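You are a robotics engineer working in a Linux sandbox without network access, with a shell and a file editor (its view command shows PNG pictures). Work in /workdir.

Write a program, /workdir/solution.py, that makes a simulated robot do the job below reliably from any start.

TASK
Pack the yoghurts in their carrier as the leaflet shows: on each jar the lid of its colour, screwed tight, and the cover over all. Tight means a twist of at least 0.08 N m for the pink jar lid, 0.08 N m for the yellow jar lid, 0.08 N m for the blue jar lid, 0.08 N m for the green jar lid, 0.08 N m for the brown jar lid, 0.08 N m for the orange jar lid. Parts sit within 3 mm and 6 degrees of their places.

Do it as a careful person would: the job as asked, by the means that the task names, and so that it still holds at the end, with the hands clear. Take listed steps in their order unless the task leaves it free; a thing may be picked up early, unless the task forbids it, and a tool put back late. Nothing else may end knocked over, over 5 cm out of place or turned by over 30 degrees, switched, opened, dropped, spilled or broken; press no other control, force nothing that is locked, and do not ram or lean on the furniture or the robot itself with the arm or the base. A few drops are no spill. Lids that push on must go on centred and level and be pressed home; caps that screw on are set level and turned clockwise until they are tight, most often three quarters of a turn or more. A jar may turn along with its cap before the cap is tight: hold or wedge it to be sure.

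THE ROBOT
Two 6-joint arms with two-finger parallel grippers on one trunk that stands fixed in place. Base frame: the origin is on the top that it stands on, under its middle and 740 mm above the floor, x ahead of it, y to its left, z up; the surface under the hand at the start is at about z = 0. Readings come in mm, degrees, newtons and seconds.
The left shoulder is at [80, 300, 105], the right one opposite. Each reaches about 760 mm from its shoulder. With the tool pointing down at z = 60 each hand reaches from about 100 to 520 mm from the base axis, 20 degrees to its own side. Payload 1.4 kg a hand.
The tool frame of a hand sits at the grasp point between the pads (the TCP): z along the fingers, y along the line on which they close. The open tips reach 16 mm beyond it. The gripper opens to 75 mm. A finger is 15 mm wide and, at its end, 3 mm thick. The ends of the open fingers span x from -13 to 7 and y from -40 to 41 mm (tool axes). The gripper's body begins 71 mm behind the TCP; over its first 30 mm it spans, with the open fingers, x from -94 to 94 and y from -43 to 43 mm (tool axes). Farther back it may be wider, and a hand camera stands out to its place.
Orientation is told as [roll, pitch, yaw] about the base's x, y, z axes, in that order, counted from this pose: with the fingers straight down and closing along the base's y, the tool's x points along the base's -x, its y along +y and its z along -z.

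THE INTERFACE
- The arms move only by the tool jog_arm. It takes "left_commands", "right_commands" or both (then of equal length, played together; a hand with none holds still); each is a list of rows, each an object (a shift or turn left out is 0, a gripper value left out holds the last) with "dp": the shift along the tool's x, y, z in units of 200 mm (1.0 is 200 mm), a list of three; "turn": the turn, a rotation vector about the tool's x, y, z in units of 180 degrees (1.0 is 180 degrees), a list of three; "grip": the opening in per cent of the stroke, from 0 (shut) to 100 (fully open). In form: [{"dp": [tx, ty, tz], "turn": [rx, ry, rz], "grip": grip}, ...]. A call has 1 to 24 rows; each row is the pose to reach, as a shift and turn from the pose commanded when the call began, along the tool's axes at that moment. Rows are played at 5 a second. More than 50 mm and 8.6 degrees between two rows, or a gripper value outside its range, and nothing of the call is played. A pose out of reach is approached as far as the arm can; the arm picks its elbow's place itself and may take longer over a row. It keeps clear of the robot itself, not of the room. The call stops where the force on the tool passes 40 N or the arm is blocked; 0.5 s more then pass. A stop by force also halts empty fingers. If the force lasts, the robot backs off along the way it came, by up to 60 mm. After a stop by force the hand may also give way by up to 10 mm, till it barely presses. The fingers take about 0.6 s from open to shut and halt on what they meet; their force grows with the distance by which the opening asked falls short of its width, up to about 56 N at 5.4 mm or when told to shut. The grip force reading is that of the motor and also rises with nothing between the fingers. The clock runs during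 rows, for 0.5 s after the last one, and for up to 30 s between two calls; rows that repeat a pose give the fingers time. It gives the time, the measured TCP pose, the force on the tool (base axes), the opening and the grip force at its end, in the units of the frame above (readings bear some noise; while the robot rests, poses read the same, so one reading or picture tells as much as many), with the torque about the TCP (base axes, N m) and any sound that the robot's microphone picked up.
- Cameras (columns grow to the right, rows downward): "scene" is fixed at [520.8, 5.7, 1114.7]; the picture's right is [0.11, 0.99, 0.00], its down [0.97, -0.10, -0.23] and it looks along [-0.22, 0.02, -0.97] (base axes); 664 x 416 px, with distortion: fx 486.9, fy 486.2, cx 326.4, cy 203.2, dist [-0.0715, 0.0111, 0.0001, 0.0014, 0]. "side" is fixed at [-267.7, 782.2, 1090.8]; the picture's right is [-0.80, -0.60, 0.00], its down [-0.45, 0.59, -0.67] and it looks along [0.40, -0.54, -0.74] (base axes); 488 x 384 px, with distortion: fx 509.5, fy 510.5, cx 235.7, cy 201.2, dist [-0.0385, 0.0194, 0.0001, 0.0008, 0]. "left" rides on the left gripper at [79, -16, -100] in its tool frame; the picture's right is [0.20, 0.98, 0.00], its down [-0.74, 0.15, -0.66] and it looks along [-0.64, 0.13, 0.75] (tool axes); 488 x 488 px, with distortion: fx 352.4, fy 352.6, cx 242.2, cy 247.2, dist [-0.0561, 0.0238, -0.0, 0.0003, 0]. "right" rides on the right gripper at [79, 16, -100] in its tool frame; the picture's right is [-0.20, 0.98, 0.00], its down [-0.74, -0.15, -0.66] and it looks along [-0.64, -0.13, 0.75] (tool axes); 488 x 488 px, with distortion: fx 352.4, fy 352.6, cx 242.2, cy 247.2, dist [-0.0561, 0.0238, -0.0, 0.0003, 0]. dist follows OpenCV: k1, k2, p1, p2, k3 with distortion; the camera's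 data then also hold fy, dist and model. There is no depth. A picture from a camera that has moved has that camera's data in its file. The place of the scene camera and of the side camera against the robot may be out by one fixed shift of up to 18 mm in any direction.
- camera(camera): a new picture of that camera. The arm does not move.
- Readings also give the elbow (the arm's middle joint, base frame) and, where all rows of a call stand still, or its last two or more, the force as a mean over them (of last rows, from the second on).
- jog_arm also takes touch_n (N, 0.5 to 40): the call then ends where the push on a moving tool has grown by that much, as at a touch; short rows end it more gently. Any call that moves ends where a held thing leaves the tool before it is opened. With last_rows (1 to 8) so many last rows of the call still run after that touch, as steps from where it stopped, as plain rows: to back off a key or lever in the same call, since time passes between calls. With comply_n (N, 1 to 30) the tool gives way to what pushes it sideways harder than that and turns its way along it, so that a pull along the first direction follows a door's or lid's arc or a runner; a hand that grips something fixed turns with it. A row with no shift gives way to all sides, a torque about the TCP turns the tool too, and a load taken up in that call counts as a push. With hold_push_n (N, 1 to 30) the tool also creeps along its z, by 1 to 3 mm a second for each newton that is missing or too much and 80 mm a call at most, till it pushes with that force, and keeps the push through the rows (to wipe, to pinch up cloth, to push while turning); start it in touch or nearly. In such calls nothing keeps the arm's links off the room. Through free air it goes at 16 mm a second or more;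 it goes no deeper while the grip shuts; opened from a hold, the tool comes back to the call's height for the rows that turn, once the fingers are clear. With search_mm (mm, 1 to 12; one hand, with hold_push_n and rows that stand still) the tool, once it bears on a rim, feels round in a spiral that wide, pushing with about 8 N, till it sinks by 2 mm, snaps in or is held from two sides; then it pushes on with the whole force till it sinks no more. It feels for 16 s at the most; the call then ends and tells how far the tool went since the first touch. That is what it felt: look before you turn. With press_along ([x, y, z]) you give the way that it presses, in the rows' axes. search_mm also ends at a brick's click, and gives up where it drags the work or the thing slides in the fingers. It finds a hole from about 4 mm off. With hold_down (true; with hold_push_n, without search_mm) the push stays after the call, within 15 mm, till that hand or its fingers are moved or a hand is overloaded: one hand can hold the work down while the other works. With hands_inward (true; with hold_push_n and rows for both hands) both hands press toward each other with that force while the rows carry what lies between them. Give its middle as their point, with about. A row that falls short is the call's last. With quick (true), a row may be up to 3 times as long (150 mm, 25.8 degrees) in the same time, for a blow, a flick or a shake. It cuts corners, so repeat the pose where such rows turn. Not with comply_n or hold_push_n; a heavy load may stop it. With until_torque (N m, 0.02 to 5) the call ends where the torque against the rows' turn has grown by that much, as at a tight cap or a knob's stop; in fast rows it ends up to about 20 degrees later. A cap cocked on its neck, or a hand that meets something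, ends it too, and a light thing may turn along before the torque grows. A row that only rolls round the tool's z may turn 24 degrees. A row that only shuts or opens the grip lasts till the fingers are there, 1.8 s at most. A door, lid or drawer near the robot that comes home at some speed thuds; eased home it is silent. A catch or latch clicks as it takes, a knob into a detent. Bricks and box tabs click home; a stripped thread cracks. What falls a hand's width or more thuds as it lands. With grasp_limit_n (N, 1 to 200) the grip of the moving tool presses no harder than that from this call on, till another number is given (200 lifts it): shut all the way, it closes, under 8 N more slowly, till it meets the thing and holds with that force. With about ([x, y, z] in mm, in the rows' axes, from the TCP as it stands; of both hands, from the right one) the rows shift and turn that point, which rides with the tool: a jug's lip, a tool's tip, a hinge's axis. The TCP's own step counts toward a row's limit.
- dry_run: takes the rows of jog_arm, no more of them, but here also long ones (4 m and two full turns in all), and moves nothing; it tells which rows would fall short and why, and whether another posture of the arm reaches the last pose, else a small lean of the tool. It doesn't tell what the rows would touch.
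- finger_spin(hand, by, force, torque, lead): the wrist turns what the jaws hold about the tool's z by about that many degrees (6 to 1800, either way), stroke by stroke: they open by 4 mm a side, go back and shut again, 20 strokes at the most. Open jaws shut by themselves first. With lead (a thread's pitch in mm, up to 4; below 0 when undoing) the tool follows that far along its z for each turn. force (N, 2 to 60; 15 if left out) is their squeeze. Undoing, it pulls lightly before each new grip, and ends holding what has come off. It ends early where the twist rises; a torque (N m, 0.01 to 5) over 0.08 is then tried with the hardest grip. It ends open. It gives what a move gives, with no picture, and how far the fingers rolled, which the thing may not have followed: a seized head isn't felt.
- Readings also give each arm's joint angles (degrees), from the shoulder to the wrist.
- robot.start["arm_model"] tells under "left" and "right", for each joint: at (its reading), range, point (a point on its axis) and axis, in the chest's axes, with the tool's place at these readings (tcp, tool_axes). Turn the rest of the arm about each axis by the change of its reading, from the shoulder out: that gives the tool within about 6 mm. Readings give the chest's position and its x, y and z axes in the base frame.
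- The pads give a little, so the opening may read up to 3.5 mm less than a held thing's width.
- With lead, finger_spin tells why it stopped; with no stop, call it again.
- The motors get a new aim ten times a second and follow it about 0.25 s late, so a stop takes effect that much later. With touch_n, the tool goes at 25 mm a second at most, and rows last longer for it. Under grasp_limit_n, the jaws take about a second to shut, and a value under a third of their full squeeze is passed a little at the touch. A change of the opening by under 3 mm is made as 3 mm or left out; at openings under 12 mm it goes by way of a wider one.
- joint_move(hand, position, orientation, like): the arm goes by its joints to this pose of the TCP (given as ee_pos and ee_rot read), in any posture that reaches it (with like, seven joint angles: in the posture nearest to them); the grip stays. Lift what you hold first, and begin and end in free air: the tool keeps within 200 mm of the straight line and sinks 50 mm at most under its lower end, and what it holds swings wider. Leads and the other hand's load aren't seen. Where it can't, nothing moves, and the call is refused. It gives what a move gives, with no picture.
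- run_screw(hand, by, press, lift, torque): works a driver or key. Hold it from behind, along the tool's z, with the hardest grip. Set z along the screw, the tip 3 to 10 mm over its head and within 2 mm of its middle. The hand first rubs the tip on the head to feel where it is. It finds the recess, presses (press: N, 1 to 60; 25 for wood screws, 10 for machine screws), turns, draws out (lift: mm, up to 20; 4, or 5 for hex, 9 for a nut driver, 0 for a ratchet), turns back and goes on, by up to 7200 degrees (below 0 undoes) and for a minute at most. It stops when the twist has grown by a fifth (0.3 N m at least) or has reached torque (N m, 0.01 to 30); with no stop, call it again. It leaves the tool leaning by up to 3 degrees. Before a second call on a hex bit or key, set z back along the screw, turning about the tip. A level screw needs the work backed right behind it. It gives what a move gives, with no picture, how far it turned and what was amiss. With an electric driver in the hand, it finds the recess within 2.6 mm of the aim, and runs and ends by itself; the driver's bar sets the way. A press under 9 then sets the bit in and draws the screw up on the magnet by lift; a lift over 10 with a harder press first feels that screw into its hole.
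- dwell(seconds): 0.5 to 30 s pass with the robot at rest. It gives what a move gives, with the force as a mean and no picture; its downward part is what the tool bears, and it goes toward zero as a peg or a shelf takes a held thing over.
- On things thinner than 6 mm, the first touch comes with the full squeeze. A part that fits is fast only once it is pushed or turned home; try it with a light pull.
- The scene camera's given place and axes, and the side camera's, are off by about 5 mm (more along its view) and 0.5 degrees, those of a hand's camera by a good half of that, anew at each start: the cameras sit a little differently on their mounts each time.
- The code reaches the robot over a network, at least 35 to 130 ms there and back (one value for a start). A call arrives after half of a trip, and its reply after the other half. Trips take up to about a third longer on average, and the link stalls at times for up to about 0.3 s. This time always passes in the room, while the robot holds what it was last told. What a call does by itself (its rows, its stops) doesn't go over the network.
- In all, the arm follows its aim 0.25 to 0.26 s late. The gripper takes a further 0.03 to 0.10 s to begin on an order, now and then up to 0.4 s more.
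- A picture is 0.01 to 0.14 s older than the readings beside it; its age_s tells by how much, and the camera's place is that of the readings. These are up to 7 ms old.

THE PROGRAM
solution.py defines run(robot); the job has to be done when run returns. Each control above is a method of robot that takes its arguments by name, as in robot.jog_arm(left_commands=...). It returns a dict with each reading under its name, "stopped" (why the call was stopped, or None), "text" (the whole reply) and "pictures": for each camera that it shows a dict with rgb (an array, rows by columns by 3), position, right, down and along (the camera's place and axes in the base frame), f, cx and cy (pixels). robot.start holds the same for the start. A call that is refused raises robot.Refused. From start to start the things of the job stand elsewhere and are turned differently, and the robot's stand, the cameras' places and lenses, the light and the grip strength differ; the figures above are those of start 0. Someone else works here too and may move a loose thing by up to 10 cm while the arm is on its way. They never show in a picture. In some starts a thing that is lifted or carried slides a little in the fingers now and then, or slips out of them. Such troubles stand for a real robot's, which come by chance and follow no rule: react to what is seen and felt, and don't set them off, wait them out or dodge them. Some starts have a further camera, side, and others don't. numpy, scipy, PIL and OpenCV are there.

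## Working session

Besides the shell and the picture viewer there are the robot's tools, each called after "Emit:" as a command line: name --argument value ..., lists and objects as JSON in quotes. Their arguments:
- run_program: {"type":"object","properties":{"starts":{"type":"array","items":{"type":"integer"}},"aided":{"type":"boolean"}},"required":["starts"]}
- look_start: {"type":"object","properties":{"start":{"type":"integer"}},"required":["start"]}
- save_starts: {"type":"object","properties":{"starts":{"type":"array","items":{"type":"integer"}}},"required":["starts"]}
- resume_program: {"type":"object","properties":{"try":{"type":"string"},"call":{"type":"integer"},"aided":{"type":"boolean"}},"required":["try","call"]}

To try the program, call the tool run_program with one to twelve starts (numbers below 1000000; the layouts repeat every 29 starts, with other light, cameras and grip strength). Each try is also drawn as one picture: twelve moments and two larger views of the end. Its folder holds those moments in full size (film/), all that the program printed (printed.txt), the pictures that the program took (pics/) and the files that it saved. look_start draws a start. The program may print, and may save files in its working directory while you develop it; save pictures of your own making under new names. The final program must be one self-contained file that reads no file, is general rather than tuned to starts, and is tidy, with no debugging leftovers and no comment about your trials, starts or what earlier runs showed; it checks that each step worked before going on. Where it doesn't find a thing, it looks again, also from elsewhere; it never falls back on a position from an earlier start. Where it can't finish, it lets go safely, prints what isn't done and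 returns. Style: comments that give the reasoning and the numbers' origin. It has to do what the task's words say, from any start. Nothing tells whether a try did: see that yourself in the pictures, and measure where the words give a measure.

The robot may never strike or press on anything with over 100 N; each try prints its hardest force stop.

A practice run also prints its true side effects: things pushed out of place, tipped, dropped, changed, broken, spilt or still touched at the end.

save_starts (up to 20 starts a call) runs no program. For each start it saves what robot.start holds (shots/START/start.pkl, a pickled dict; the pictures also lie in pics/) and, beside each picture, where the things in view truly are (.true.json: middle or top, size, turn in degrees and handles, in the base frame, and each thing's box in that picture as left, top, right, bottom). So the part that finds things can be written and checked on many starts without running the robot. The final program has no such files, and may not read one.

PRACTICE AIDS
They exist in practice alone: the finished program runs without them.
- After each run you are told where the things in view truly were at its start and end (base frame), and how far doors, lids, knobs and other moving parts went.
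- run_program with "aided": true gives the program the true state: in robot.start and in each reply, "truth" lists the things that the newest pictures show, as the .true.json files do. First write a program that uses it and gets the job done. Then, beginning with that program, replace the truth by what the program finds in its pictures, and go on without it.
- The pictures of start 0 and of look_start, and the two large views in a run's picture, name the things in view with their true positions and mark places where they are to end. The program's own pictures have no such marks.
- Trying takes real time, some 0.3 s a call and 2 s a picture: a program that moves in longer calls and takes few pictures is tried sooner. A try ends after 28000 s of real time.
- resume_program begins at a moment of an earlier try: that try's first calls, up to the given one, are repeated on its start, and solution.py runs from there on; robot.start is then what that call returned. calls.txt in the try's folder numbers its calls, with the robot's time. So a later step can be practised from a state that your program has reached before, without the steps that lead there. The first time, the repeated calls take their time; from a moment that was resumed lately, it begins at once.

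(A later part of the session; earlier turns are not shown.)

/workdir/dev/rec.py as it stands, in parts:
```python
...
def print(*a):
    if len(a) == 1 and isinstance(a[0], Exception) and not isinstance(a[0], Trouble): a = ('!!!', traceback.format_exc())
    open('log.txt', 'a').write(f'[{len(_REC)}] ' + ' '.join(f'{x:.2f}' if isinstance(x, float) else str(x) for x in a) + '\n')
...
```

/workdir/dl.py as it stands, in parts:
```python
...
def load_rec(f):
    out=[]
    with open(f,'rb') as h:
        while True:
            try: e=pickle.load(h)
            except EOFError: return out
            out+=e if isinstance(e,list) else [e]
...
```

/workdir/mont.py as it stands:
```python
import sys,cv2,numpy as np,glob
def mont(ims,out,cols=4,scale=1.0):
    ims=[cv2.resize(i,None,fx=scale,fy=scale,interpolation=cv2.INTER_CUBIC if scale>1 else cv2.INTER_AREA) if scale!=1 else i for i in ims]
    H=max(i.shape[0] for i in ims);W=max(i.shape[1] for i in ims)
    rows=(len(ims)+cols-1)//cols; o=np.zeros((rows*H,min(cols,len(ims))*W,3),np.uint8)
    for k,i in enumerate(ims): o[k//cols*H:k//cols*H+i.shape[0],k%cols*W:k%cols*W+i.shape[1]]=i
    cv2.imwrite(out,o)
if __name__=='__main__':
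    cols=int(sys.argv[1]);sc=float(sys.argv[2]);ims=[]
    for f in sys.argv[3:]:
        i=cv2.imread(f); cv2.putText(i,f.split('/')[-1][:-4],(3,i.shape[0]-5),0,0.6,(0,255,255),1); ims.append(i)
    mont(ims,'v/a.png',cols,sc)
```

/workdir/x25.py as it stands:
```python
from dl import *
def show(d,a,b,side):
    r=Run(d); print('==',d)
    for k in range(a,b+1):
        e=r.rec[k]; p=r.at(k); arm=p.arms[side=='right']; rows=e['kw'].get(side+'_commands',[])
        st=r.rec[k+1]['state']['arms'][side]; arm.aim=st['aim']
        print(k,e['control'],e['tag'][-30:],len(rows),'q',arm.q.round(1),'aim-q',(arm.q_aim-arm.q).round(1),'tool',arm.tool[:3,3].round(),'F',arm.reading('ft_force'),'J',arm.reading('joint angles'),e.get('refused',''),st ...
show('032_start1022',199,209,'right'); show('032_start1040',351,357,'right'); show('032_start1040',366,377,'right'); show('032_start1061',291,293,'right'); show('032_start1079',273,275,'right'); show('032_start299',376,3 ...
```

```bash
cd /workdir && sed -i "s/e\['tag'\]\[-30:\]/e.get('tag','')[-22:]/" x25.py && python3 x25.py 2>&1 | cut -c1-330
```

```text
== 032_start1022
199 jog_arm /pack/approach 4 q [65.  49.3 36.3 80.9  5.2 20.9] aim-q [ 0.1 -0.1 -0.4 -0.1 -0.2 -0.1] tool [290. 126. 108.] F [2.0, 3.9, 0.0] J [64.8, 49.5, 0.0, 35.7, 74.0, 85.2, -23.2]  None row1 [ 2.5  0.  10. ] [-0.4  1.1 -0.1]
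200 jog_arm /pack/approach/line_up 14 q [65.2 49.9 35.  81.2  4.9 20.6] aim-q [ 0.  -0.9  0.4 -0.5 -0.   0.1] tool [290. 129. 109.] F [1.0, 3.8, -1.1] J [65.1, 50.1, 0.0, 34.5, 74.1, 85.6, -22.9]  None row1 [3.4 9.4 7.4] [-1.6  1.4 -1.3]
201 jog_arm /pack/approach/line_up 14 q [65.2 48.9 37.9 79.6  4.7 20.5] aim-q [-0.  -0.6 -1.6  0.6  0.4  0.3] tool [290. 127. 104.] F [3.3, 2.6, -0.4] J [65.0, 49.0, 0.0, 37.6, 72.5, 85.7, -22.8]  None row1 [6.3 9.3 7.1] [-2.   1.6 -1.3]
202 jog_arm /pack/approach/line_up 14 q [65.  49.8 33.6 81.9  5.3 21.2] aim-q [ 0.1 -1.3  0.6 -0.5  0.1 -0.1] tool [291. 129. 115.] F [0.9, 3.4, -1.4] J [64.8, 50.1, 0.0, 33.1, 74.9, 85.2, -23.5]  None row1 [2.9 9.1 3.7] [-2.1  1.3 -1.4]
203 camera h/line_up/look_at_work 0 q [65.  49.8 33.6 81.9  5.3 21.2] aim-q [ 0.1 -1.3  0.6 -0.5  0.1 -0.1] tool [291. 129. 115.] F [0.9, 3.4, -1.4] J [64.8, 50.1, 0.0, 33.1, 74.9, 85.2, -23.5]  None row1  
204 jog_arm /pack/approach/line_up 14 q [65.3 54.6 30.6 83.8  4.6 20.6] aim-q [ 0.  -0.3 -0.8  2.1  0.2  0.2] tool [290. 130.  89.] F [2.1, 5.0, 0.1] J [65.1, 54.8, 0.0, 30.2, 76.7, 85.7, -23.0]  None row1 [23.9 15.  35.4] [-3.9  7.6 -0.6]
205 jog_arm /pack/approach/line_up 14 q [65.2 56.6 28.6 84.7  4.8 21. ] aim-q [ 0.  -1.3  1.3  1.2 -0.   0. ] tool [292. 131.  82.] F [-2.9, -6.0, -4.5] J [65.0, 56.8, 0.0, 28.0, 77.8, 85.7, -23.3]  None row1 [ 8.9  8.9 17.5] [-2.3  2.9 -1.3]
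206 jog_arm /pack/approach/line_up 14 q [65.3 53.8 32.6 82.6  4.6 20.8] aim-q [-0.1  0.5 -2.7  3.3  0.   0.1] tool [290. 129.  87.] F [1.3, 4.2, -1.0] J [65.1, 54.1, 0.0, 31.9, 75.7, 85.8, -23.1]  None row1 [3.2 8.8 2.1] [-1.4  1.2 -1.2]
207 camera h/line_up/look_at_work 0 q [65.3 53.8 32.6 82.6  4.6 20.8] aim-q [-0.1  0.5 -2.7  3.3  0.   0.1] tool [290. 129.  87.] F [1.3, 4.2, -1.0] J [65.1, 54.1, 0.0, 31.9, 75.7, 85.8, -23.1]  None row1  
208 jog_arm /pack/approach/line_up 2 q [65.3 54.  32.6 82.6  4.7 20.8] aim-q [-0.   0.6 -2.8  3.3  0.  -0.1] tool [290. 129.  86.] F [0.7, 0.1, -1.2] J [65.1, 54.1, 0.0, 32.4, 75.4, 85.8, -23.1]  None row1 [0.3 0.3 1.1] [-0.1  0.1  0.1]
209 jog_arm /pack/back_off 2 q [65.3 54.  32.6 82.6  4.7 20.8] aim-q [-0.   0.6 -2.8  3.3  0.  -0.1] tool [290. 129.  86.] F [1.4, 1.4, -1.9] J [65.1, 54.1, 0.0, 32.4, 75.4, 85.8, -23.1]  None row1 [0] [0]
== 032_start1040
351 jog_arm /pack/approach 2 q [41.5 50.1 37.  62.  25.9 36.5] aim-q [ 0.2  1.8 -3.2  2.   0.3  0.2] tool [456. 107. 124.] F [4.4, 4.4, 1.8] J [41.2, 50.0, 0.0, 37.1, 58.0, 62.6, -38.4]  None row1 [ 4.9 -2.2  2.8] [-0.2  0.4  0.5]
352 jog_arm /pack/approach/line_up 14 q [41.8 52.8 33.3 64.8 26.5 37. ] aim-q [ 0.1  0.8 -2.7  1.2  0.  -0.1] tool [452. 109. 115.] F [3.1, 3.6, 1.2] J [41.5, 52.7, 0.0, 33.5, 60.7, 62.0, -38.8]  None row1 [ 6.8 11.6 13.4] [-3.2  1.4 -0.2]
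353 jog_arm /pack/approach/line_up 14 q [41.9 52.9 30.7 65.4 26.  36.7] aim-q [-0.  -0.3  0.4 -0.2  0.2 -0. ] tool [456. 111. 128.] F [2.7, 2.2, 1.7] J [41.6, 52.8, 0.0, 30.9, 61.3, 62.4, -38.5]  None row1 [2.5 7.4 5.7] [-1.5  0.5 -0.3]
354 jog_arm /pack/approach/line_up 14 q [41.5 51.  35.6 63.  26.4 36.7] aim-q [ 0.2  0.5 -1.4  0.8  0.1 -0. ] tool [455. 107. 122.] F [2.5, 1.3, 1.4] J [41.2, 51.0, 0.0, 35.5, 59.1, 62.0, -38.6]  None row1 [13.2 11.5 13.1] [-2.9  1.5  0.3]
355 camera h/line_up/look_at_work 0 q [41.5 51.  35.6 63.  26.4 36.7] aim-q [ 0.2  0.5 -1.4  0.8  0.1 -0. ] tool [455. 107. 122.] F [2.5, 1.3, 1.4] J [41.2, 51.0, 0.0, 35.5, 59.1, 62.0, -38.6]  None row1  
356 jog_arm  14 q [41.5 51.  35.6 63.  26.4 36.7] aim-q [ 0.2  0.5 -1.4  0.8  0.1 -0. ] tool [455. 107. 122.] F [2.5, 1.3, 1.4] J [41.2, 51.0, 0.0, 35.5, 59.1, 62.0, -38.6] jog_arm was refused: row 1 steps farther than a row can; nothing moved None row1 [48.1 27.3 36.5] [-8.1  7.9  4.6]
357 jog_arm /pack/back_off 2 q [41.5 51.  35.7 62.9 26.3 36.7] aim-q [ 0.2  0.6 -1.5  0.8  0.1 -0. ] tool [455. 107. 122.] F [2.1, 1.1, 0.7] J [41.2, 51.0, 0.0, 35.5, 59.1, 62.0, -38.6]  None row1 [0] [0]
== 032_start1040
366 jog_arm lid/tighten/swing_back 2 q [ 52.6  49.   43.4  57.3 -25.2 -38.5] aim-q [-0.   0.4 -0.5  0.7 -0.2 -0.4] tool [447. 116. 103.] F [-1.3, -2.2, -1.5] J [52.3, 49.0, 0.0, 43.5, 53.4, 113.7, 36.7]  None row1 [0] [0]
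367 jog_arm lid/tighten/swing_back 11 q [41.9 51.4 37.6 61.9 25.8 37.6] aim-q [-0.1  2.  -3.   2.   0.3 -0. ] tool [453. 109. 108.] F [-5.1, -5.1, -2.3] J [41.7, 51.3, 0.0, 37.8, 57.7, 62.7, -39.4]  None row1 [-2.4 -0.5 -2.3] [-2.8  0.8 -3.2]
368 jog_arm lid/tighten/swing_back 2 q [41.9 54.9 32.1 65.3 26.  37.5] aim-q [-0.2  0.6 -0.5  0.7  0.4  0.1] tool [454. 110. 102.] F [-6.8, -5.6, -2.9] J [41.6, 54.9, 0.0, 32.0, 61.4, 62.4, -39.3]  None row1 [ 1.7 -0.1  1.9] [-0.4  0.3  0.3]
369 jog_arm lid/tighten/swing_back 2 q [41.6 55.5 32.1 65.3 26.1 37.6] aim-q [ 0.1 -0.  -0.5  0.6  0.3 -0. ] tool [456. 108.  96.] F [3.7, 3.1, 0.7] J [41.4, 55.5, 0.0, 31.9, 61.5, 62.4, -39.5]  None row1 [0] [0]
370 jog_arm /pack/seat_lid/tighten 11 q [44.  45.7 51.2 50.5 15.3 20.5] aim-q [0. 0. 0. 0. 0. 0.] tool [451. 107.  92.] F [-2.4, -1.4, 0.2] J [43.7, 45.7, 0.0, 51.3, 46.5, 73.2, -22.3]  stopped in row 4 (right hand): row1 [2.5 0.9 4.7] [2.5 0.1 3. ]
371 jog_arm /pack/seat_lid/tighten 3 q [45.3 43.8 54.8 45.7  9.5 11.3] aim-q [ 0.2  0.4  0.1  0.4 -1.3 -1.7] tool [452. 113.  95.] F [1.9, -0.2, 4.1] J [45.0, 43.7, 0.0, 54.9, 41.7, 78.9, -13.1]  None row1 [-0.8  0.2  4.4] [2.1 0.  3.1]
372 jog_arm /pack/seat_lid/tighten 3 q [46.6 41.6 59.1 41.7  3.4  2.1] aim-q [ 0.2  0.3 -0.2  0.8 -1.3 -1.2] tool [451. 114.  95.] F [0.7, 1.4, 5.3] J [46.3, 41.5, 0.0, 59.2, 37.7, 85.1, -3.9]  None row1 [-1.4  0.3 -2.3] [ 1.2 -1.2  1.4]
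373 jog_arm /pack/seat_lid/tighten 7 q [ 52.6  53.   37.3  62.4 -27.  -45.2] aim-q [ 0.2  0.7 -0.8  0.9 -0.5  0. ] tool [449. 116.  96.] F [-5.0, -6.3, 0.4] J [52.3, 52.7, 0.0, 37.7, 58.1, 115.4, 43.2]  None row1 [-0.3  0.3 -0.8] [ 1.1 -1.   1.9]
374 jog_arm lid/tighten/swing_back 2 q [ 52.6  52.6  38.4  61.7 -27.  -45. ] aim-q [ 0.2  1.1 -1.9  1.6 -0.5 -0.1] tool [449. 116.  94.] F [1.4, 1.8, 0.7] J [52.3, 52.5, 0.0, 38.5, 57.6, 115.4, 43.1]  None row1 [0] [0]
375 jog_arm lid/tighten/swing_back 11 q [42.4 44.1 56.8 47.5 23.5 30.8] aim-q [  0.2   5.7 -14.4   9.9  -0.7   0.3] tool [446. 104.  84.] F [-7.5, -4.9, -2.6] J [42.1, 44.0, 0.0, 56.8, 43.5, 65.1, -32.6]  None row1 [-5.1  0.  -6. ] [-2.5  0.4 -2.9]
376 jog_arm lid/tighten/swing_back 2 q [42.5 47.1 49.7 54.4 23.  31.4] aim-q [  0.1   8.5 -19.9  13.   -0.9  -0. ] tool [444. 103.  87.] F [-6.7, -5.4, -2.7] J [42.3, 47.0, 0.0, 49.8, 50.5, 65.5, -33.2]  None row1 [ 0.4  0.9 -1.8] [-0.6  1.4  0.4]
377 jog_arm /pack/back_off 7 q [40.  38.4 61.1 52.2 25.  33.6] aim-q [  0.4   4.  -11.8   8.   -1.   -0.2] tool [436.  70. 103.] F [7.3, 5.1, 1.8] J [39.8, 38.4, 0.0, 61.1, 48.3, 63.5, -35.5]  None row1 [3.5 1.  3.5] [ 0.  -0.6 -0.2]
== 032_start1061
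291 jog_arm /pack/fetch/locate 13 q [ 7.2 17.  74.5 70.3 42.9 10.5] aim-q [-0.5  0.2 -0.4  0.6 -0.   0.2] tool [ 410. -149.  211.] F [3.7, 0.0, 3.4] J [7.3, 16.4, 0.0, 74.2, 69.6, 46.9, -12.4]  None row1 [ 7.2  3.6 -5.7] [-0.1  0.7  3.6]
292 jog_arm /pack/fetch/locate 12 q [-13.8 -49.4  94.7  84.9  33.3   2.5] aim-q [0. 0. 0. 0. 0. 0.] tool [ 167. -235.  325.] F [1.3, 0.0, -1.1] J [-12.7, -50.2, 0.0, 94.7, 83.7, 57.3, -3.6]  None row1 [  8.7  20.4 -32.6] [ 3.3 -3.  -0.2]
293 jog_arm /pack/fetch/locate 5 q [  0.1 -54.8 117.8  75.4   0.2  -0.2] aim-q [-0.1 -0.2  0.2 -0.4 -0.2  0.2] tool [ 183. -300.  218.] F [-0.5, -1.1, 2.2] J [0.5, -55.6, 0.0, 117.7, 74.6, 89.7, -1.4]  None row1 [  8.5 -12.9   6.8] [ 2.8  1.6 -0.1]
== 032_start1079
273 jog_arm /pack/fetch/locate 14 q [ 16.9 -16.2  95.   30.1  14.8 -21.5] aim-q [ 0.1 -0.1 -0.6  0.6 -0.6  0.2] tool [ 411. -135.  358.] F [0.9, 0.5, 2.6] J [16.5, -17.4, 0.0, 94.7, 28.5, 73.6, 19.9]  None row1 [-18.1  -8.3   3.5] [-0.8 -1.3  3.1]
274 jog_arm /pack/fetch/locate 13 q [ -1.2 -49.8  93.4  77.  -15.7 -13.6] aim-q [0. 0. 0. 0. 0. 0.] tool [ 189. -339.  343.] F [0.2, -0.5, 2.0] J [-4.0, -51.0, 0.0, 93.2, 75.3, 102.1, 11.0]  None row1 [ -6.1 -18.6 -34. ] [ 6.6 -1.3  0.2]
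275 jog_arm /pack/fetch/locate 5 q [  4.4 -55.6 117.4  76.2  -2.8  -3. ] aim-q [-4.4  0.6  0.6 -1.2  2.8  3. ] tool [ 182. -298.  221.] F [0.2, -2.1, 2.1] J [3.9, -56.6, 0.0, 117.1, 74.7, 91.2, 1.5]  None row1 [13.2  3.9  7.4] [-1.6  2.4 -2.2]
== 032_start299
376 camera /pack/fetch/take 0 q [-79.6  15.9 116.    1.2   9.5 -22.8] aim-q [ 0.1  0.2 -0.3  0.1 -0.1 -0. ] tool [ 188. -144.   55.] F [-0.9, 1.2, 0.0] J [79.8, 15.8, 0.0, 115.3, 0.9, 100.0, -22.6]  None row1  
377 jog_arm /pack/fetch/take 2 q [-79.5  15.9 116.    1.2   9.7 -22.6] aim-q [ 0.1  0.2  0.  -0.3 -0.  -0.1] tool [ 189. -144.   55.] F [-0.7, 1.1, -1.4] J [79.7, 15.8, 0.0, 115.3, 0.9, 100.1, -22.4]  None row1 [0.8 0.5 0.2] [-0.2  0.  -0. ]
378 jog_arm /pack/fetch/take 4 q [-78.9  21.6 112.8  -1.6   9.3 -23. ] aim-q [ 0.2  0.8  0.  -0.7 -0.1 -0.4] tool [ 197. -163.   38.] F [-1.8, 0.2, 2.5] J [79.1, 21.5, 0.0, 112.0, -2.0, 99.9, -22.7]  None row1 [ 0.2 -0.1  5.1] [-0. -0.  0.]
379 jog_arm /pack/fetch/take 2 q [-78.8  21.6 112.8  -1.8   9.1 -23.6] aim-q [ 0.2  1.5 -0.1 -1.   0.1 -0.1] tool [ 197. -163.   38.] F [-2.0, 1.8, 4.4] J [79.1, 21.6, 0.0, 112.1, -2.0, 99.6, -23.4]  None row1 [ 1.3 -0.5  1.7] [0.1 0.1 0.1]
380 jog_arm /pack/fetch/take 2 q [-78.9  21.7 112.8  -1.8   9.1 -23.5] aim-q [ 0.3  2.1 -0.2 -1.2  0.2  0.2] tool [ 197. -163.   37.] F [-2.8, 6.1, 7.4] J [79.1, 21.6, 0.0, 112.0, -2.0, 99.6, -23.3]  None row1 [ 1.3 -0.4  1.5] [-0.   0.2 -0.2]
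381 jog_arm /pack/fetch/take 2 q [-78.6  22.2 112.8  -2.8   8.9 -23.4] aim-q [0. 0. 0. 0. 0. 0.] tool [ 199. -166.   36.] F [-0.2, -0.3, 0.4] J [78.8, 22.2, 0.0, 112.0, -3.1, 99.5, -23.2]  stopped in row 1 (left hand):  row1 [0] [0]
382 jog_arm /pack/fetch/take 2 q [-78.5  22.1 112.7  -3.2   9.7 -23.7] aim-q [-0.1  0.1  0.   0.3 -0.8  0.3] tool [ 202. -166.   38.] F [0.0, -0.7, 0.7] J [78.8, 22.1, 0.0, 112.0, -3.5, 100.3, -23.4]  None row1 [0] [0]
383 jog_arm /pack/back_off 6 q [-79.6  13.1 117.9   0.7  10.4 -23.1] aim-q [-0.2 -0.5  0.2  0.5  0.2  0.3] tool [ 190. -137.   66.] F [0.6, -1.7, 0.7] J [79.7, 13.0, 0.0, 117.2, 0.4, 100.9, -22.9]  None row1 [-1.   3.8 -1.5] [-1.  -0.1  0.1]
```

```bash
cd /workdir && cat src/10_geometry.py && cat dl.py | head -80
```

```text
import collections
import itertools
import re

import cv2
import numpy as np
from scipy.optimize import least_squares
from scipy.spatial.transform import Rotation


# ---------------------------------------------------------------- geometry
# Lengths are mm and angles degrees throughout. A pose is a 4 x 4 matrix; most helpers also take stacks of them.

UP = np.array([0., 0., 1.])


def rot(axis, degrees):
    angle = np.radians(np.asarray(degrees, float))
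    i, j = (axis + 1) % 3, (axis + 2) % 3
    R = np.zeros(angle.shape + (3, 3))
    R[..., axis, axis] = 1
    R[..., i, i] = R[..., j, j] = np.cos(angle)
    R[..., j, i] = np.sin(angle)
    R[..., i, j] = -np.sin(angle)
    return R


def pose(R=np.eye(3), p=(0, 0, 0)):
    R, p = np.asarray(R, float), np.asarray(p, float)
    M = np.zeros(np.broadcast_shapes(R.shape[:-2], p.shape[:-1]) + (4, 4))
    M[..., :3, :3], M[..., :3, 3], M[..., 3, 3] = R, p, 1
    return M


def shift(x=0, y=0, z=0):
    return pose(p=np.stack(np.broadcast_arrays(x, y, z), -1))


def turn(axis, degrees):
    return pose(rot(axis, degrees))


def inv(M):
    R = np.swapaxes(M[..., :3, :3], -1, -2)
    return pose(R, -(R @ M[..., :3, 3:])[..., 0])


def carry(M, points):
    """The points (n x 3) as the pose, or each of a stack of poses, places them."""
    return points @ np.swapaxes(M[..., :3, :3], -1, -2) + M[..., None, :3, 3]


def twist(x):
    """The pose of a shift x[:3] and a rotation vector x[3:]."""
    return pose(Rotation.from_rotvec(np.array(x[3:6]), degrees=True).as_matrix(), x[:3])


def untwist(M):
    return np.r_[M[:3, 3], Rotation.from_matrix(M[:3, :3]).as_rotvec(degrees=True)]


def norm(v):
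    return np.linalg.norm(v, axis=-1)


def unit(v):
    return v / np.maximum(norm(v)[..., None], 1e-9)


def angle_between(a, b):
    return np.degrees(np.arccos(np.clip((unit(a) * unit(b)).sum(-1), -1, 1)))


def tilt(M):
    return np.degrees(np.arccos(np.clip(M[..., 2, 2], -1, 1)))


def heading(M):
    return np.degrees(np.arctan2(M[..., 1, 0] - M[..., 0, 1], M[..., 0, 0] + M[..., 1, 1]))


def wrap(degrees, period):
    return (degrees + period / 2) % period - period / 2


def combinations(*values):
    """One flat array for each list of values, together running through all their combinations."""
    return [a.ravel() for a in np.meshgrid(*values, indexing='ij')]


# ---------------------------------------------------------------- the arms' kinematics
# Link lengths and ranges are those of robot.start["arm_model"]. The six joints are: base yaw, shoulder, elbow,
# wrist pitch, wrist yaw and roll.

DOWN = np.diag([-1., 1., -1.])                  # the tool's axes at roll = pitch = yaw = 0
UPPER_ARM, FOREARM, FOREARM_BEND, WRIST = 264., 252.25, 13.76, 74.
WRIST_TO_TCP = np.array([44., 0., 166.3])
JOINT_MIN = np.array([-148., -88., 2., -88., -88., -118.])
JOINT_MAX = np.array([148., 118., 175., 88., 88., 118.])


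def skeleton(base, q):
    """The tool's pose, the shoulder, elbow and two wrist points, and the wrist's forward axis."""
    q = np.asarray(q, float)
    yaw = rot(2, q[..., 0])
    shoulder = base + 20 * yaw[..., 0]
    elbow = shoulder + UPPER_ARM * (yaw @ rot(1, q[..., 1]))[..., 2]
    wrist = elbow + FOREARM * (yaw @ rot(1, q[..., 1] + q[..., 2] - FOREARM_BEND))[..., 2]
    pitched = yaw @ rot(1, q[..., 1] + q[..., 2] + q[..., 3] - 180)
    hub = wrist - WRIST * pitched[..., 2]
    R = pitched @ rot(0, q[..., 4]) @ rot(2, q[..., 5]) @ DOWN
    return pose(R, hub + R @ WRIST_TO_TCP), shoulder, elbow, wrist, hub, pitched[..., 0]


def forward(base, q):
    return skeleton(base, q)[0]


def inverse(base, M):
    """The joint angles, elbow up, for a tool pose; NaN where it is too far. Ranges are not checked."""
    hub = M[..., :3, 3] - M[..., :3, :3] @ WRIST_TO_TCP - base
    yaw = np.degrees(np.arctan2(hub[..., 1], hub[..., 0]))
    N = rot(2, -yaw) @ M[..., :3, :3] @ DOWN
    pitch = np.arctan2(N[..., 0, 2], N[..., 2, 2])
    lean = np.degrees(-np.arcsin(np.clip(N[..., 1, 2], -1, 1)))
    roll = np.degrees(np.arctan2(N[..., 1, 0], N[..., 1, 1]))
    out = np.hypot(hub[..., 0], hub[..., 1]) - 20 + WRIST * np.sin(pitch)
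    up = hub[..., 2] + WRIST * np.cos(pitch)
    cosine = (out ** 2 + up ** 2 - UPPER_ARM ** 2 - FOREARM ** 2) / (2 * UPPER_ARM * FOREARM)
    bend = np.arccos(np.where(abs(cosine) <= 1, cosine, np.nan))
    shoulder = np.degrees(np.arctan2(out, up) - np.arctan2(FOREARM * np.sin(bend), UPPER_ARM + FOREARM * np.cos(bend)))
    elbow = np.degrees(bend) + FOREARM_BEND
    return np.stack([yaw, shoulder, elbow, np.degrees(pitch) + 180 - shoulder - elbow, lean, roll], -1)
"""offline loader"""
import glob,pickle,sys,time,os
for _f in sorted(glob.glob(os.environ.get('SRC','/workdir/src')+'/*.py')): exec(compile(open(_f).read(),_f,'exec'))
from mont import mont
np.set_printoptions(precision=2,suppress=True,linewidth=220)
class FakeRobot:
    Refused=Exception
    def __init__(s,start): s.start=start
def load_rec(f):
    out=[]
    with open(f,'rb') as h:
        while True:
            try: e=pickle.load(h)
            except EOFError: return out
            out+=e if isinstance(e,list) else [e]
class Run:
    def __init__(s,d):
        s.dir=d if '/' in d else glob.glob('/workdir/runs/'+d)[0]; s.rec=load_rec(s.dir+'/rec.pkl')
    def at(s,k):
        """packer as it stood when call k was made (readings after it); .view if it was a picture"""
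        p=Packer(FakeRobot(s.rec[0]['reply'])); p.truth={}
        for e in s.rec[:k+1]:
            if 'reply' in e:
                p.link.readings.update(e['reply'])
                for t in e['reply'].get('truth') or []: p.truth[t['name']]=t
        st=s.rec[k]['state']; p.by={t.name:t for t in p.room.things}
        for a in p.arms:
            a.__dict__.update(st['arms'][a.name]); a.held=a.held and p.by[a.held]
        for n,v in st['things'].items(): t=p.by[n]; t.at,t.seat,t.doubted,t.doubts=v
        p.room.board,w,p.room.leaflets=st["room"]; p.room.right_edge=w[1,3]+14 if np.ndim(w) else w
        p.view=s.view(k,p); return p
    def view(s,k,p):
        for c,q in s.rec[k].get('pics',{}).items():
            for a in p.arms:
                if a.name==c:
                    w=[e['reply'][c+'_gripper_width'] for e in s.rec[:k+1] if c+'_gripper_width' in e.get('reply',{})][-1]
                    v=View(a,dict(q,rgb=cv2.imdecode(q['rgb'],1)),[x for o in p.arms for x in (o.trunk(o.q) if o is a else o.prisms(o.q))]); v.opening=w; v.k=k; return v
    def shots(s,tag=''): return [k for k,e in enumerate(s.rec) if e['control']=='camera' and tag in e.get('tag','')]
def bgr(v): return np.ascontiguousarray(v.rgb[...,::-1])
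def dots(im,uv,c=(0,0,255),s=1,r=1):
    for p in np.reshape(uv,(-1,2)):
        if np.isfinite(p).all() and abs(p).max()<5000: cv2.circle(im,tuple(int(x) for x in np.round(((p+.5)*s-.5)*16)),int(16*r),c,-1,cv2.LINE_AA,4)
    return im
def big(im,s): return cv2.resize(im,None,fx=s,fy=s,interpolation=cv2.INTER_CUBIC)
def draw(p,v,s=1,held=True):
    im=big(bgr(v),s)
    for t in p.room.things:
        at=t.at
        for a in p.arms:
            if a.held is t and held: at=a.tool@a.grip
        if at is None: continue
        for e in (carrier_outline if t.kind=='carrier' else outline_of(t))(at,v):
            if len(e.points): dots(im,v.project(carry(at,e.points)),(0,0,255) if t.kind!='carrier' else (255,0,0),s,.8)
    cv2.putText(im,str(v.k),(3,18),0,.6,(0,255,255),2); return im
```

```bash
cd /workdir && ls runs | tr '\n' ' ' && grep -n "def crowding" -A4 src/*.py && grep -n "slack\|clamp" src/*.py | grep -v "^src/30" && cat dev/rec.py && cat mock.py
```

```text
003_start0 004_start0 004_start16 005_start16 006_start16 007_start16 008_start16 009_start1 010_start1 011_start15 011_start19 011_start23 012_start11 012_start13 012_start14 012_start17 012_start22 012_start25 012_start27 012_start9 013_start0 013_start12 013_start6 014_start0 014_start1 015_start1 015_start10 015_start11 015_start13 015_start14 015_start2 015_start4 015_start7 015_start8 015_start9 016_start11 016_start14 016_start15 016_start19 016_start2 016_start25 016_start28 016_start4 017_start25 018_start5 019_start11 019_start17 019_start2 019_start23 019_start27 019_start28 019_start3 019_start5 020_start11 021_start16 021_start29 021_start30 021_start35 021_start36 021_start37 021_start38 021_start39 021_start41 022_start42 022_start46 022_start47 022_start49 022_start50 022_start51 022_start52 022_start53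 022_start55 022_start65 023_start51 024_start100 024_start101 024_start106 024_start109 024_start115 024_start89 024_start90 024_start91 024_start92 024_start98 025_start25 026_start290 026_start291 026_start296 026_start297 026_start299 026_start305 026_start307 026_start313 026_start315 026_start317 032_start1009 032_start1013 032_start1022 032_start1040 032_start1061 032_start1067 032_start1078 032_start1079 032_start299 032_start313 src/20_room.py:246:def crowding(gap, wanted):
src/20_room.py-247-    """A cost that grows as a gap gets narrower than wanted."""
src/20_room.py-248-    return np.maximum(1 - gap / wanted, 0) ** 2
src/20_room.py-249-
src/20_room.py-250-
src/20_room.py:230:        obstacles, allowed = self.fixtures() + self.obstacles(arm, ignore, now), np.flatnonzero(arm.slack(flat) > 0)
src/20_room.py:275:    start, load = arm.clamp(arm.q), arm.load()
src/20_room.py:294:        paths = np.concatenate([np.tile(start, (len(corners), 1, 1)), arm.clamp(corners),
src/60_plan.py:98:        costs[alive] = np.maximum(costs[alive], 3 * crowding(gap, 14) + 1.5 * crowding(arm.slack(q), 9))
src/70_look.py:38:        path = route(self.room, arm, arm.clamp(q), max(arm.width, opening or 0))
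src/70_look.py:51:        q = q[arm.slack(q) > 1]
src/70_look.py:54:        return q[gap > 14], (crowding(gap, AMPLE) + .3 * crowding(arm.slack(q), 8))[gap > 14]
src/80_pack.py:178:        good = (altitude(arm, lookouts, arm.load()) > SAFE_HEIGHT + 4) & (arm.slack(lookouts) > 0)
src/80_pack.py:204:            arm.follow_rows(arm.clamp(q))
src/80_pack.py:252:        return q[np.cumprod((gap > 0) & (arm.slack(arm.solve(tools @ shift(z=-STANDOFF))) > -1)) > 0]
src/80_pack.py:380:                if (arm.slack(q) > 0).all():


# ---- practice hooks
import builtins, pickle, time, traceback, os, functools, resource
np.set_printoptions(precision=1, suppress=True, linewidth=220)
_REC, _T0, _P = [], time.time(), [None]
def print(*a):
    if len(a) == 1 and isinstance(a[0], Exception) and not isinstance(a[0], Trouble): a = ('!!!', traceback.format_exc())
    open('log.txt', 'a').write(f'[{len(_REC)}] ' + ' '.join(f'{x:.2f}' if isinstance(x, float) else str(x) for x in a) + '\n')
def _put(e):
    _REC.append(0)
    with open('rec.pkl', 'ab') as f: pickle.dump(e, f)
    if len(_REC) > _MAXCALLS or time.time() - _T0 > _MAXREAL: raise SystemExit('practice limit')
_MAXCALLS, _MAXREAL = 1600, 4500
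def _state():
    p = _P[0]
    return dict(arms={a.name: dict(offsets=a.offsets, mount=a.mount, base=a.base, white=a.white, aim=a.aim, aim_known=a.aim_known, first_q=a.first_q, landmark=a.landmark, grip=a.grip, held=a.held and a.held.name) for a in p.arms},
                things={t.name: (t.at, t.seat, t.doubted, t.doubts) for t in p.room.things}, room=(p.room.board, p.room.right_edge, p.room.leaflets))
_call = Link.call
def _rec_call(self, control, **kw):
    t0 = time.time(); st = _state()
    if time.process_time() > 900: raise SystemExit('practice cpu limit')
    try: reply = _call(self, control, **kw)
    except Trouble as e:
        _put(dict(control=control, kw=kw, refused=str(e), state=st)); raise
    d = {k: v for k, v in reply.items() if k not in ('pictures', 'arm_model')}
    pics = {c: dict(p, rgb=cv2.imencode('.png', p['rgb'])[1]) for c, p in (reply.get('pictures') or {}).items()}
    _put(dict(control=control, kw=kw, reply=d, pics=pics, real=time.time() - t0, tag=getattr(self, 'tag', ''), state=st))
    for t in reply.get('truth') or []: self.truth[t['name']] = t
    for l in reply.get('text', '').split('\n'):
        if any(w in l for w in ('leant', 'out of reach', 'sound', 'heard', 'thud', 'crack')): print('!!', l[:200])
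    if reply.get('stopped') and 'until_torque' not in kw: print('!! stopped', reply['stopped'])
    return reply
Link.call = _rec_call
_init = Observer.__init__
def _rec_init(self, robot):
    _init(self, robot); _P[0] = self; self.link.tag = ''; self.link.truth = {t['name']: t for t in robot.start.get('truth') or []}
    _put(dict(control='start', kw={}, reply={k: v for k, v in robot.start.items() if k not in ('pictures', 'arm_model')},
                     pics={c: dict(p, rgb=cv2.imencode('.png', p['rgb'])[1]) for c, p in (robot.start.get('pictures') or {}).items()}))
Observer.__init__ = _rec_init
def _dump(): pass
def _tn(t): return {'jar': f'{t.colour} yoghurt jar', 'lid': f'{t.colour} jar lid', 'cover': 'carrier cover', 'carrier': 'yoghurt carrier'}[t.kind]
def _err(t, at=None):
    at = t.at if at is None else at
    T = _P[0].link.truth.get(_tn(t))
    if at is None: return f'{t.name}: unknown'
    s = f'{t.name} {at[:3, 3].round()} tilt {tilt(at):.0f}'
    return s + (f" err {(at[:3, 3] - T['centre']).round()} truetilt {T['tilt']}" if T else '')
def _rel(t):
    T, C = (_P[0].link.truth.get(_tn(x)) for x in (t, _P[0].carrier))
    if not T or not C: return ''
    y = C['yaw'] + 180 * round((heading(_P[0].carrier.at) - C['yaw']) / 180)
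    return f"true off seat {(np.array(T['centre']) - C['centre']) @ rot(2, y) - seat_of(t)[:3, 3]} yaw {wrap(T['yaw'] - C['yaw'], 90):.0f} tilt {T['tilt']}"
def _trace(cls, name, before=None, after=None):
    f = getattr(cls, name, None)
    if f is None: return
    @functools.wraps(f)
    def g(self, *a, **k):
        link = _P[0].link; old = getattr(link, 'tag', ''); link.tag = old + '/' + name
        if before: print(name, before(self, *a, **k))
        try: r = f(self, *a, **k)
        finally: link.tag = old
        if after:
            s = after(self, r, *a, **k)
            if s: print(name, '->', s)
        return r
    setattr(cls, name, g)
def _pitch(t, grasp): return f'pitch {np.degrees(np.arctan2(grasp[2, 0], -grasp[2, 2])):.0f} h {grasp[2, 3]:.0f}'
_trace(Packer, 'survey', after=lambda s, r: '\n   ' + '\n   '.join(_err(t) + (' doubted' if t.doubted else '') for t in s.room.things))
_trace(Packer, 'pack', lambda s, t: f'==== {t.name} real {time.time() - _T0:.0f} cpu {time.process_time():.0f} mem {resource.getrusage(0).ru_maxrss // 1000}', lambda s, r, t: f'{t.done} {_rel(t)}')
_trace(Packer, 'find', lambda s, things, *a, **k: [t.name for t in things][:3])
_trace(Packer, 'locate', after=lambda s, r, t, *a, **k: f'{len(r)} views ' + _err(t))
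_trace(Packer, 'take', lambda s, arm, t, g, v: f'{arm.name} {_pitch(t, g)} askew {t.askew(inv(g)):.0f}', lambda s, r, arm, t, g, v: f'w {arm.width} {_pitch(t, inv(arm.grip))} grip {arm.grip[:3, 3]} ' + _err(t, arm.tool @ arm.grip))
_trace(Packer, 'set_down', lambda s, arm, at: f'{at[:3, 3]} tilt {tilt(at):.0f}')
_trace(Packer, 'look_at_work', after=lambda s, r, arm: f'off seat {(inv(s.seat(arm.held)) @ arm.tool @ arm.grip)[:3, 3]} tilt {tilt(inv(s.seat(arm.held)) @ arm.tool @ arm.grip):.1f} yaw {wrap(heading(inv(s.seat(arm.held)) @ arm.tool @ arm.grip), 90):.1f} grip {arm.grip[:3, 3]} {_pitch(0, inv(arm.grip))} | {_rel(arm.held)}')
_trace(Packer, 'track_held', after=lambda s, r, v: '' if r else 'not seen')
_trace(Packer, 'make_room', lambda s, t, k: t.name)
for _n in ('line_up', 'approach', 'seat_jar', 'seat_lid', 'seat_cover', 'tighten', 'swing_back', 'regrip_lid', 'calibrate_on_carrier', 'review', 'back_off', 'fetch', 'watch_cover'): _trace(Packer, _n)
_hd = lambda s, arm: (lambda o: f'at {o[:3, 3]} tilt {tilt(o):.1f} yaw {wrap(heading(o), 90):.1f} F {arm.reading("ft_force")}')(inv(s.seat(arm.held)) @ arm.tool @ arm.grip)
_trace(Packer, 'sink', after=lambda s, r, arm, *a: _hd(s, arm))
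_trace(Packer, 'feel_round', after=lambda s, r, arm, *a: _hd(s, arm))
_play = Arm.play
def _rec_play(self, q, opening=None, **o):
    b = self.tool; r = _play(self, q, opening, **o)
    if self.link.tag.endswith('tighten') and self.held: print('   stroke', len(q), 'turned', -heading(self.tool @ inv(b)), 'before', self.held.turned, (r or '')[:18], 'h', _P[0].height(self), self.reading('wrist_torque'), 'w', self.width)
    return r
Arm.play = _rec_play
_run = run
def run(robot):
    try: _run(robot)
    except BaseException: print(traceback.format_exc())
    print(f'END real {time.time() - _T0:.0f} cpu {time.process_time():.0f}'); _dump()
_wm = Packer.weigh_mouth
def _rec_wm(self, jar, at, views):
    e = jar.evidence; r = _wm(self, jar, at, views)
    if r is not at or jar.evidence < .1: print('mouth', jar.name, f'{e:.2f} -> {jar.evidence:.2f}', 'flipped' if r is not at else '', f'tilt {tilt(r):.0f}')
    return r
Packer.weigh_mouth = _rec_wm
"""kinematic mock: vision replaced by belief; checks planner and control flow"""
from dl import *
import json,traceback
class Mock:
    class Refused(Exception): pass
    def __init__(s,start):
        s.start=start; s.r={k:v for k,v in start.items() if k!='pictures'}; s.n=0; s.rows=0; s.pics=0
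        s.cmd={h:pose(Rotation.from_euler('xyz',s.r[h+'_ee_rot'],degrees=True).as_matrix()@DOWN,s.r[h+'_ee_pos']) for h in('left','right')}; s.turned=0
    def out(s,stop=None):
        s.n+=1
        for h in s.cmd: s.r[h+'_wrist_torque']=[0,0,.3*(s.turned>450)]
        for h,M in s.cmd.items(): s.r[h+'_ee_pos']=M[:3,3].copy(); s.r[h+'_ee_rot']=Rotation.from_matrix(M[:3,:3]@DOWN).as_euler('xyz',degrees=True)
        return dict(s.r,stopped=stop,text='')
    def jog_arm(s,left_commands=None,right_commands=None,**k):
        h='left' if left_commands else 'right'; rows=left_commands or right_commands; assert 1<=len(rows)<=24; M0=s.cmd[h]; last=np.eye(4); s.rows+=len(rows)
        for r in rows:
            D=twist(np.r_[200*np.array(r.get('dp',[0,0,0])),180*np.array(r.get('turn',[0,0,0]))]); d=untwist(inv(last)@D); last=D
            if norm(d[:3])>50 or norm(d[3:])>8.6: raise s.Refused(f'row too long {d}')
            prev=s.cmd[h]; s.cmd[h]=M0@D
            if 'grip' in r: s.r[h+'_gripper_width']=r['grip']*.75 or s.width
            if 'until_torque' in k:
                s.turned+=7.5; s.cmd[h][2,3]=M0[2,3]-.08*len(rows)*.5
                if s.turned>450: s.cmd[h]=prev; return s.out('torque')
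        return s.out()
    def joint_move(s,**k): return s.out()
    def camera(s,camera): s.pics+=1; return dict(pictures={camera:s.start['pictures'][camera]})
def shut(self,arm,thing):
    grasp=inv(thing.at)@arm.tool; self.link.robot.width={'jar':49.9,'lid':47.6,'cover':(16 if abs(grasp[1,1])>.7 else 59)}[thing.kind]+(6 if thing.askew(inv(grasp))>5 else 0); return _shut(self,arm,thing)
_shut=Packer.shut; Packer.shut=shut; Packer.track_cover=lambda s,v,g,*a:g; Mock.dry_run=lambda s,**k:dict(text='')
for n in('track','track_carrier','track_held'): setattr(Packer,n,lambda *a,**k:True)
Packer.notice=lambda *a:None
import dl; dl.mouth_up=lambda *a:.05; dl.refit=lambda t,at,*a,**k:(at,1.); dl.find_pot=lambda t,p,v:(1,t.at); Packer.locate=lambda *a,**k:[]; dl.best_views=lambda v,*a:v; dl.fit_cover=lambda at,*a,**k:(1,at); dl.print=lambda *a:(a[0].startswith('   ') if isinstance(a[0],str) else 0) or LOG.append('' if any(str(a[0])[-9:] in x for x in LOG) else f'[{str(a[0])[-28:]}]')
def layout(n):
    start=pickle.load(open(f'shots/{n}/start.pkl','rb')); T={}
    for f in glob.glob(f'shots/{n}/pics/*.true.json'):
        j=json.load(open(f)); T.update({t['name']:t for t in (j if isinstance(j,list) else j['things'])})
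    p=Packer(Mock(start)); room=p.room; P=lambda t:pose(rot(2,t['yaw']),t['centre'])
    room.board=pose(rot(2,wrap(T['jar board']['yaw'],90)),T['jar board']['centre']) if 'jar board' in T else shift(322,-24,6); room.right_edge=-484. if n%29 in (22,23,24) else -434.
    room.leaflets=[shift(T[k]['centre'][0]-96,T[k]['centre'][1]) if k in T else shift(room.board[0,3]+235,room.board[1,3]+y) for k,y in(('carton leaflet',-220),('yoghurt leaflet',220))]
    known=pickle.load(open('poses.pkl','rb')).get(n%29,{}) if os.path.exists('poses.pkl') else {}
    if 'room' in known: room.board,_,room.leaflets=known['room']
    for t in room.things:
        x=T.get({'jar':f'{t.colour} yoghurt jar','lid':f'{t.colour} jar lid','cover':'carrier cover','carrier':'yoghurt carrier'}[t.kind])
        if t.name in known: t.at=known[t.name]
        elif x:
            t.at=P(x)
            if x['tilt']>4:
                c=np.array(x['centre'])-room.board[:3,3]; az=(0 if c[0]>0 else 180) if abs(c[0])-170>abs(c[1])-400 else 90*np.sign(c[1])
                t.at=pose(rot(2,az)@rot(1,x['tilt']),x['centre'])
    y=heading(p.carrier.at); p.carrier.at=p.carrier.at@turn(2,wrap(y+70,180)-70-y)
    for a in p.arms: a.landmark=p.carrier.at
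    return p
def say(name,f):
    g=getattr(Packer,name)
    def h(self,*a,**k): LOG.append(f(self,*a)); return g(self,*a,**k)
    setattr(Packer,name,h)
LOG=[]
say('take',lambda s,arm,t,g,v:f'{arm.name[0]}{np.degrees(np.arctan2(np.hypot(*g[:2,2]),-g[2,2])):.0f}'+(f'~{t.askew(inv(g)):.0f}' if t.askew(inv(g))>3 else ''))
say('set_down',lambda s,arm,at:f'>({at[0,3]:.0f},{at[1,3]:.0f},t{tilt(at):.0f})')
if __name__=='__main__':
  for n in map(int,sys.argv[1:]):
    p=layout(n); t0=time.time(); p.wake(); out=[]
    for t in (*p.jars.values(),*p.lids.values(),*([p.cover] if hasattr(p,'seat_cover') else [])):
        if t.at is None: out.append(t.name+' ?'); continue
        p.link.robot.turned=0; LOG.clear(); at=t.at; p.pack(t); ok=t.done; out.append((t.colour or 'C')[:2]+':'+''.join(LOG)+('' if ok else f' FAIL {at[:3,3].round()} {tilt(at):.0f}'))
    r=p.link.robot; print(n,' '.join(out),f'| {time.time()-t0:.0f}s',flush=True)
```

```bash
cd /workdir && cat > x26.py <<'E'
from dl import *
rows=[]
for d in sorted(glob.glob('runs/02[124]_*')+glob.glob('runs/032_*')):
    if not os.path.exists(d+'/rec.pkl'): continue
    rec=load_rec(d+'/rec.pkl'); prev=None; n=0; el=[]
    for k,e in enumerate(rec):
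        t=e.get('tag','')
        if 'line_up' in t and e['control']=='jog_arm':
            side='left' if 'left_commands' in e['kw'] else 'right'; n+=1; el.append(e['reply'][side+'_joint angles'][3]); k0=k; held=e['state']['arms'][side]['held']
        elif n and 'line_up' not in t and 'refused' not in e:
            rows.append((min(el),n,d[5:],k0,held,side)); n=0; el=[]
    del rec
rows.sort()
print(len(rows))
for r in rows[:40]: print(r)
a=np.array([r[:2] for r in rows])
for lo,hi in ((0,36),(36,40),(40,45),(45,50),(50,60),(60,80),(80,180)):
    m=(a[:,0]>=lo)&(a[:,0]<hi); print(lo,hi,m.sum(),a[m,1].mean() if m.any() else 0)
E
python3 x26.py
```

```text
528
(28.0, 7, '032_start1022', 208, 'green jar', 'right')
(28.9, 4, '032_start1061', 283, 'orange jar', 'right')
(29.6, 1, '021_start41', 308, 'pink lid', 'right')
(29.7, 3, '021_start38', 762, 'cover', 'left')
(30.9, 3, '032_start1040', 354, 'pink lid', 'right')
(32.2, 3, '022_start46', 299, 'orange jar', 'left')
(32.4, 5, '032_start1013', 301, 'orange jar', 'right')
(35.5, 2, '021_start30', 178, 'green jar', 'right')
(35.9, 3, '032_start1061', 220, 'brown jar', 'left')
(36.1, 3, '022_start50', 272, 'pink lid', 'right')
(36.9, 3, '032_start1079', 178, 'green jar', 'right')
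(37.6, 5, '022_start49', 346, 'pink lid', 'right')
(38.3, 3, '022_start46', 534, 'brown lid', 'right')
(39.4, 3, '024_start98', 131, 'yellow jar', 'right')
(39.6, 3, '032_start1079', 124, 'yellow jar', 'right')
(39.7, 1, '022_start47', 358, 'pink lid', 'right')
(39.7, 3, '032_start1061', 525, 'brown lid', 'right')
(40.0, 2, '024_start101', 171, 'blue jar', 'left')
(40.6, 3, '021_start30', 122, 'yellow jar', 'right')
(40.9, 3, '032_start299', 583, 'brown lid', 'right')
(41.5, 3, '022_start42', 407, 'green jar', 'right')
(41.5, 3, '022_start65', 331, 'pink lid', 'right')
(41.9, 3, '032_start299', 453, 'blue lid', 'left')
(42.1, 3, '022_start50', 164, 'blue jar', 'left')
(42.6, 2, '024_start100', 361, 'green jar', 'right')
(42.6, 3, '022_start50', 333, 'yellow lid', 'right')
(42.9, 5, '024_start89', 190, 'blue jar', 'left')
(44.7, 3, '024_start100', 305, 'yellow jar', 'right')
(45.2, 2, '024_start106', 278, 'green jar', 'right')
(45.3, 3, '021_start35', 194, 'green jar', 'right')
(45.5, 3, '021_start35', 144, 'yellow jar', 'right')
(45.6, 3, '032_start1061', 581, 'orange lid', 'left')
(45.8, 3, '021_start41', 132, 'yellow jar', 'right')
(45.9, 2, '032_start299', 696, 'cover', 'left')
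(46.2, 3, '021_start30', 346, 'yellow lid', 'right')
(46.4, 1, '032_start1040', 362, 'pink lid', 'right')
(46.6, 3, '022_start42', 348, 'yellow jar', 'right')
(47.9, 3, '024_start106', 365, 'pink lid', 'right')
(48.0, 2, '032_start299', 649, 'orange lid', 'right')
(48.7, 4, '032_start1013', 331, 'orange jar', 'right')
0 36 9 3.4444444444444446
36 40 8 3.0
40 45 11 3.0
45 50 14 2.857142857142857
50 60 35 3.085714285714286
60 80 210 3.2095238095238097
80 180 241 3.211618257261411
```

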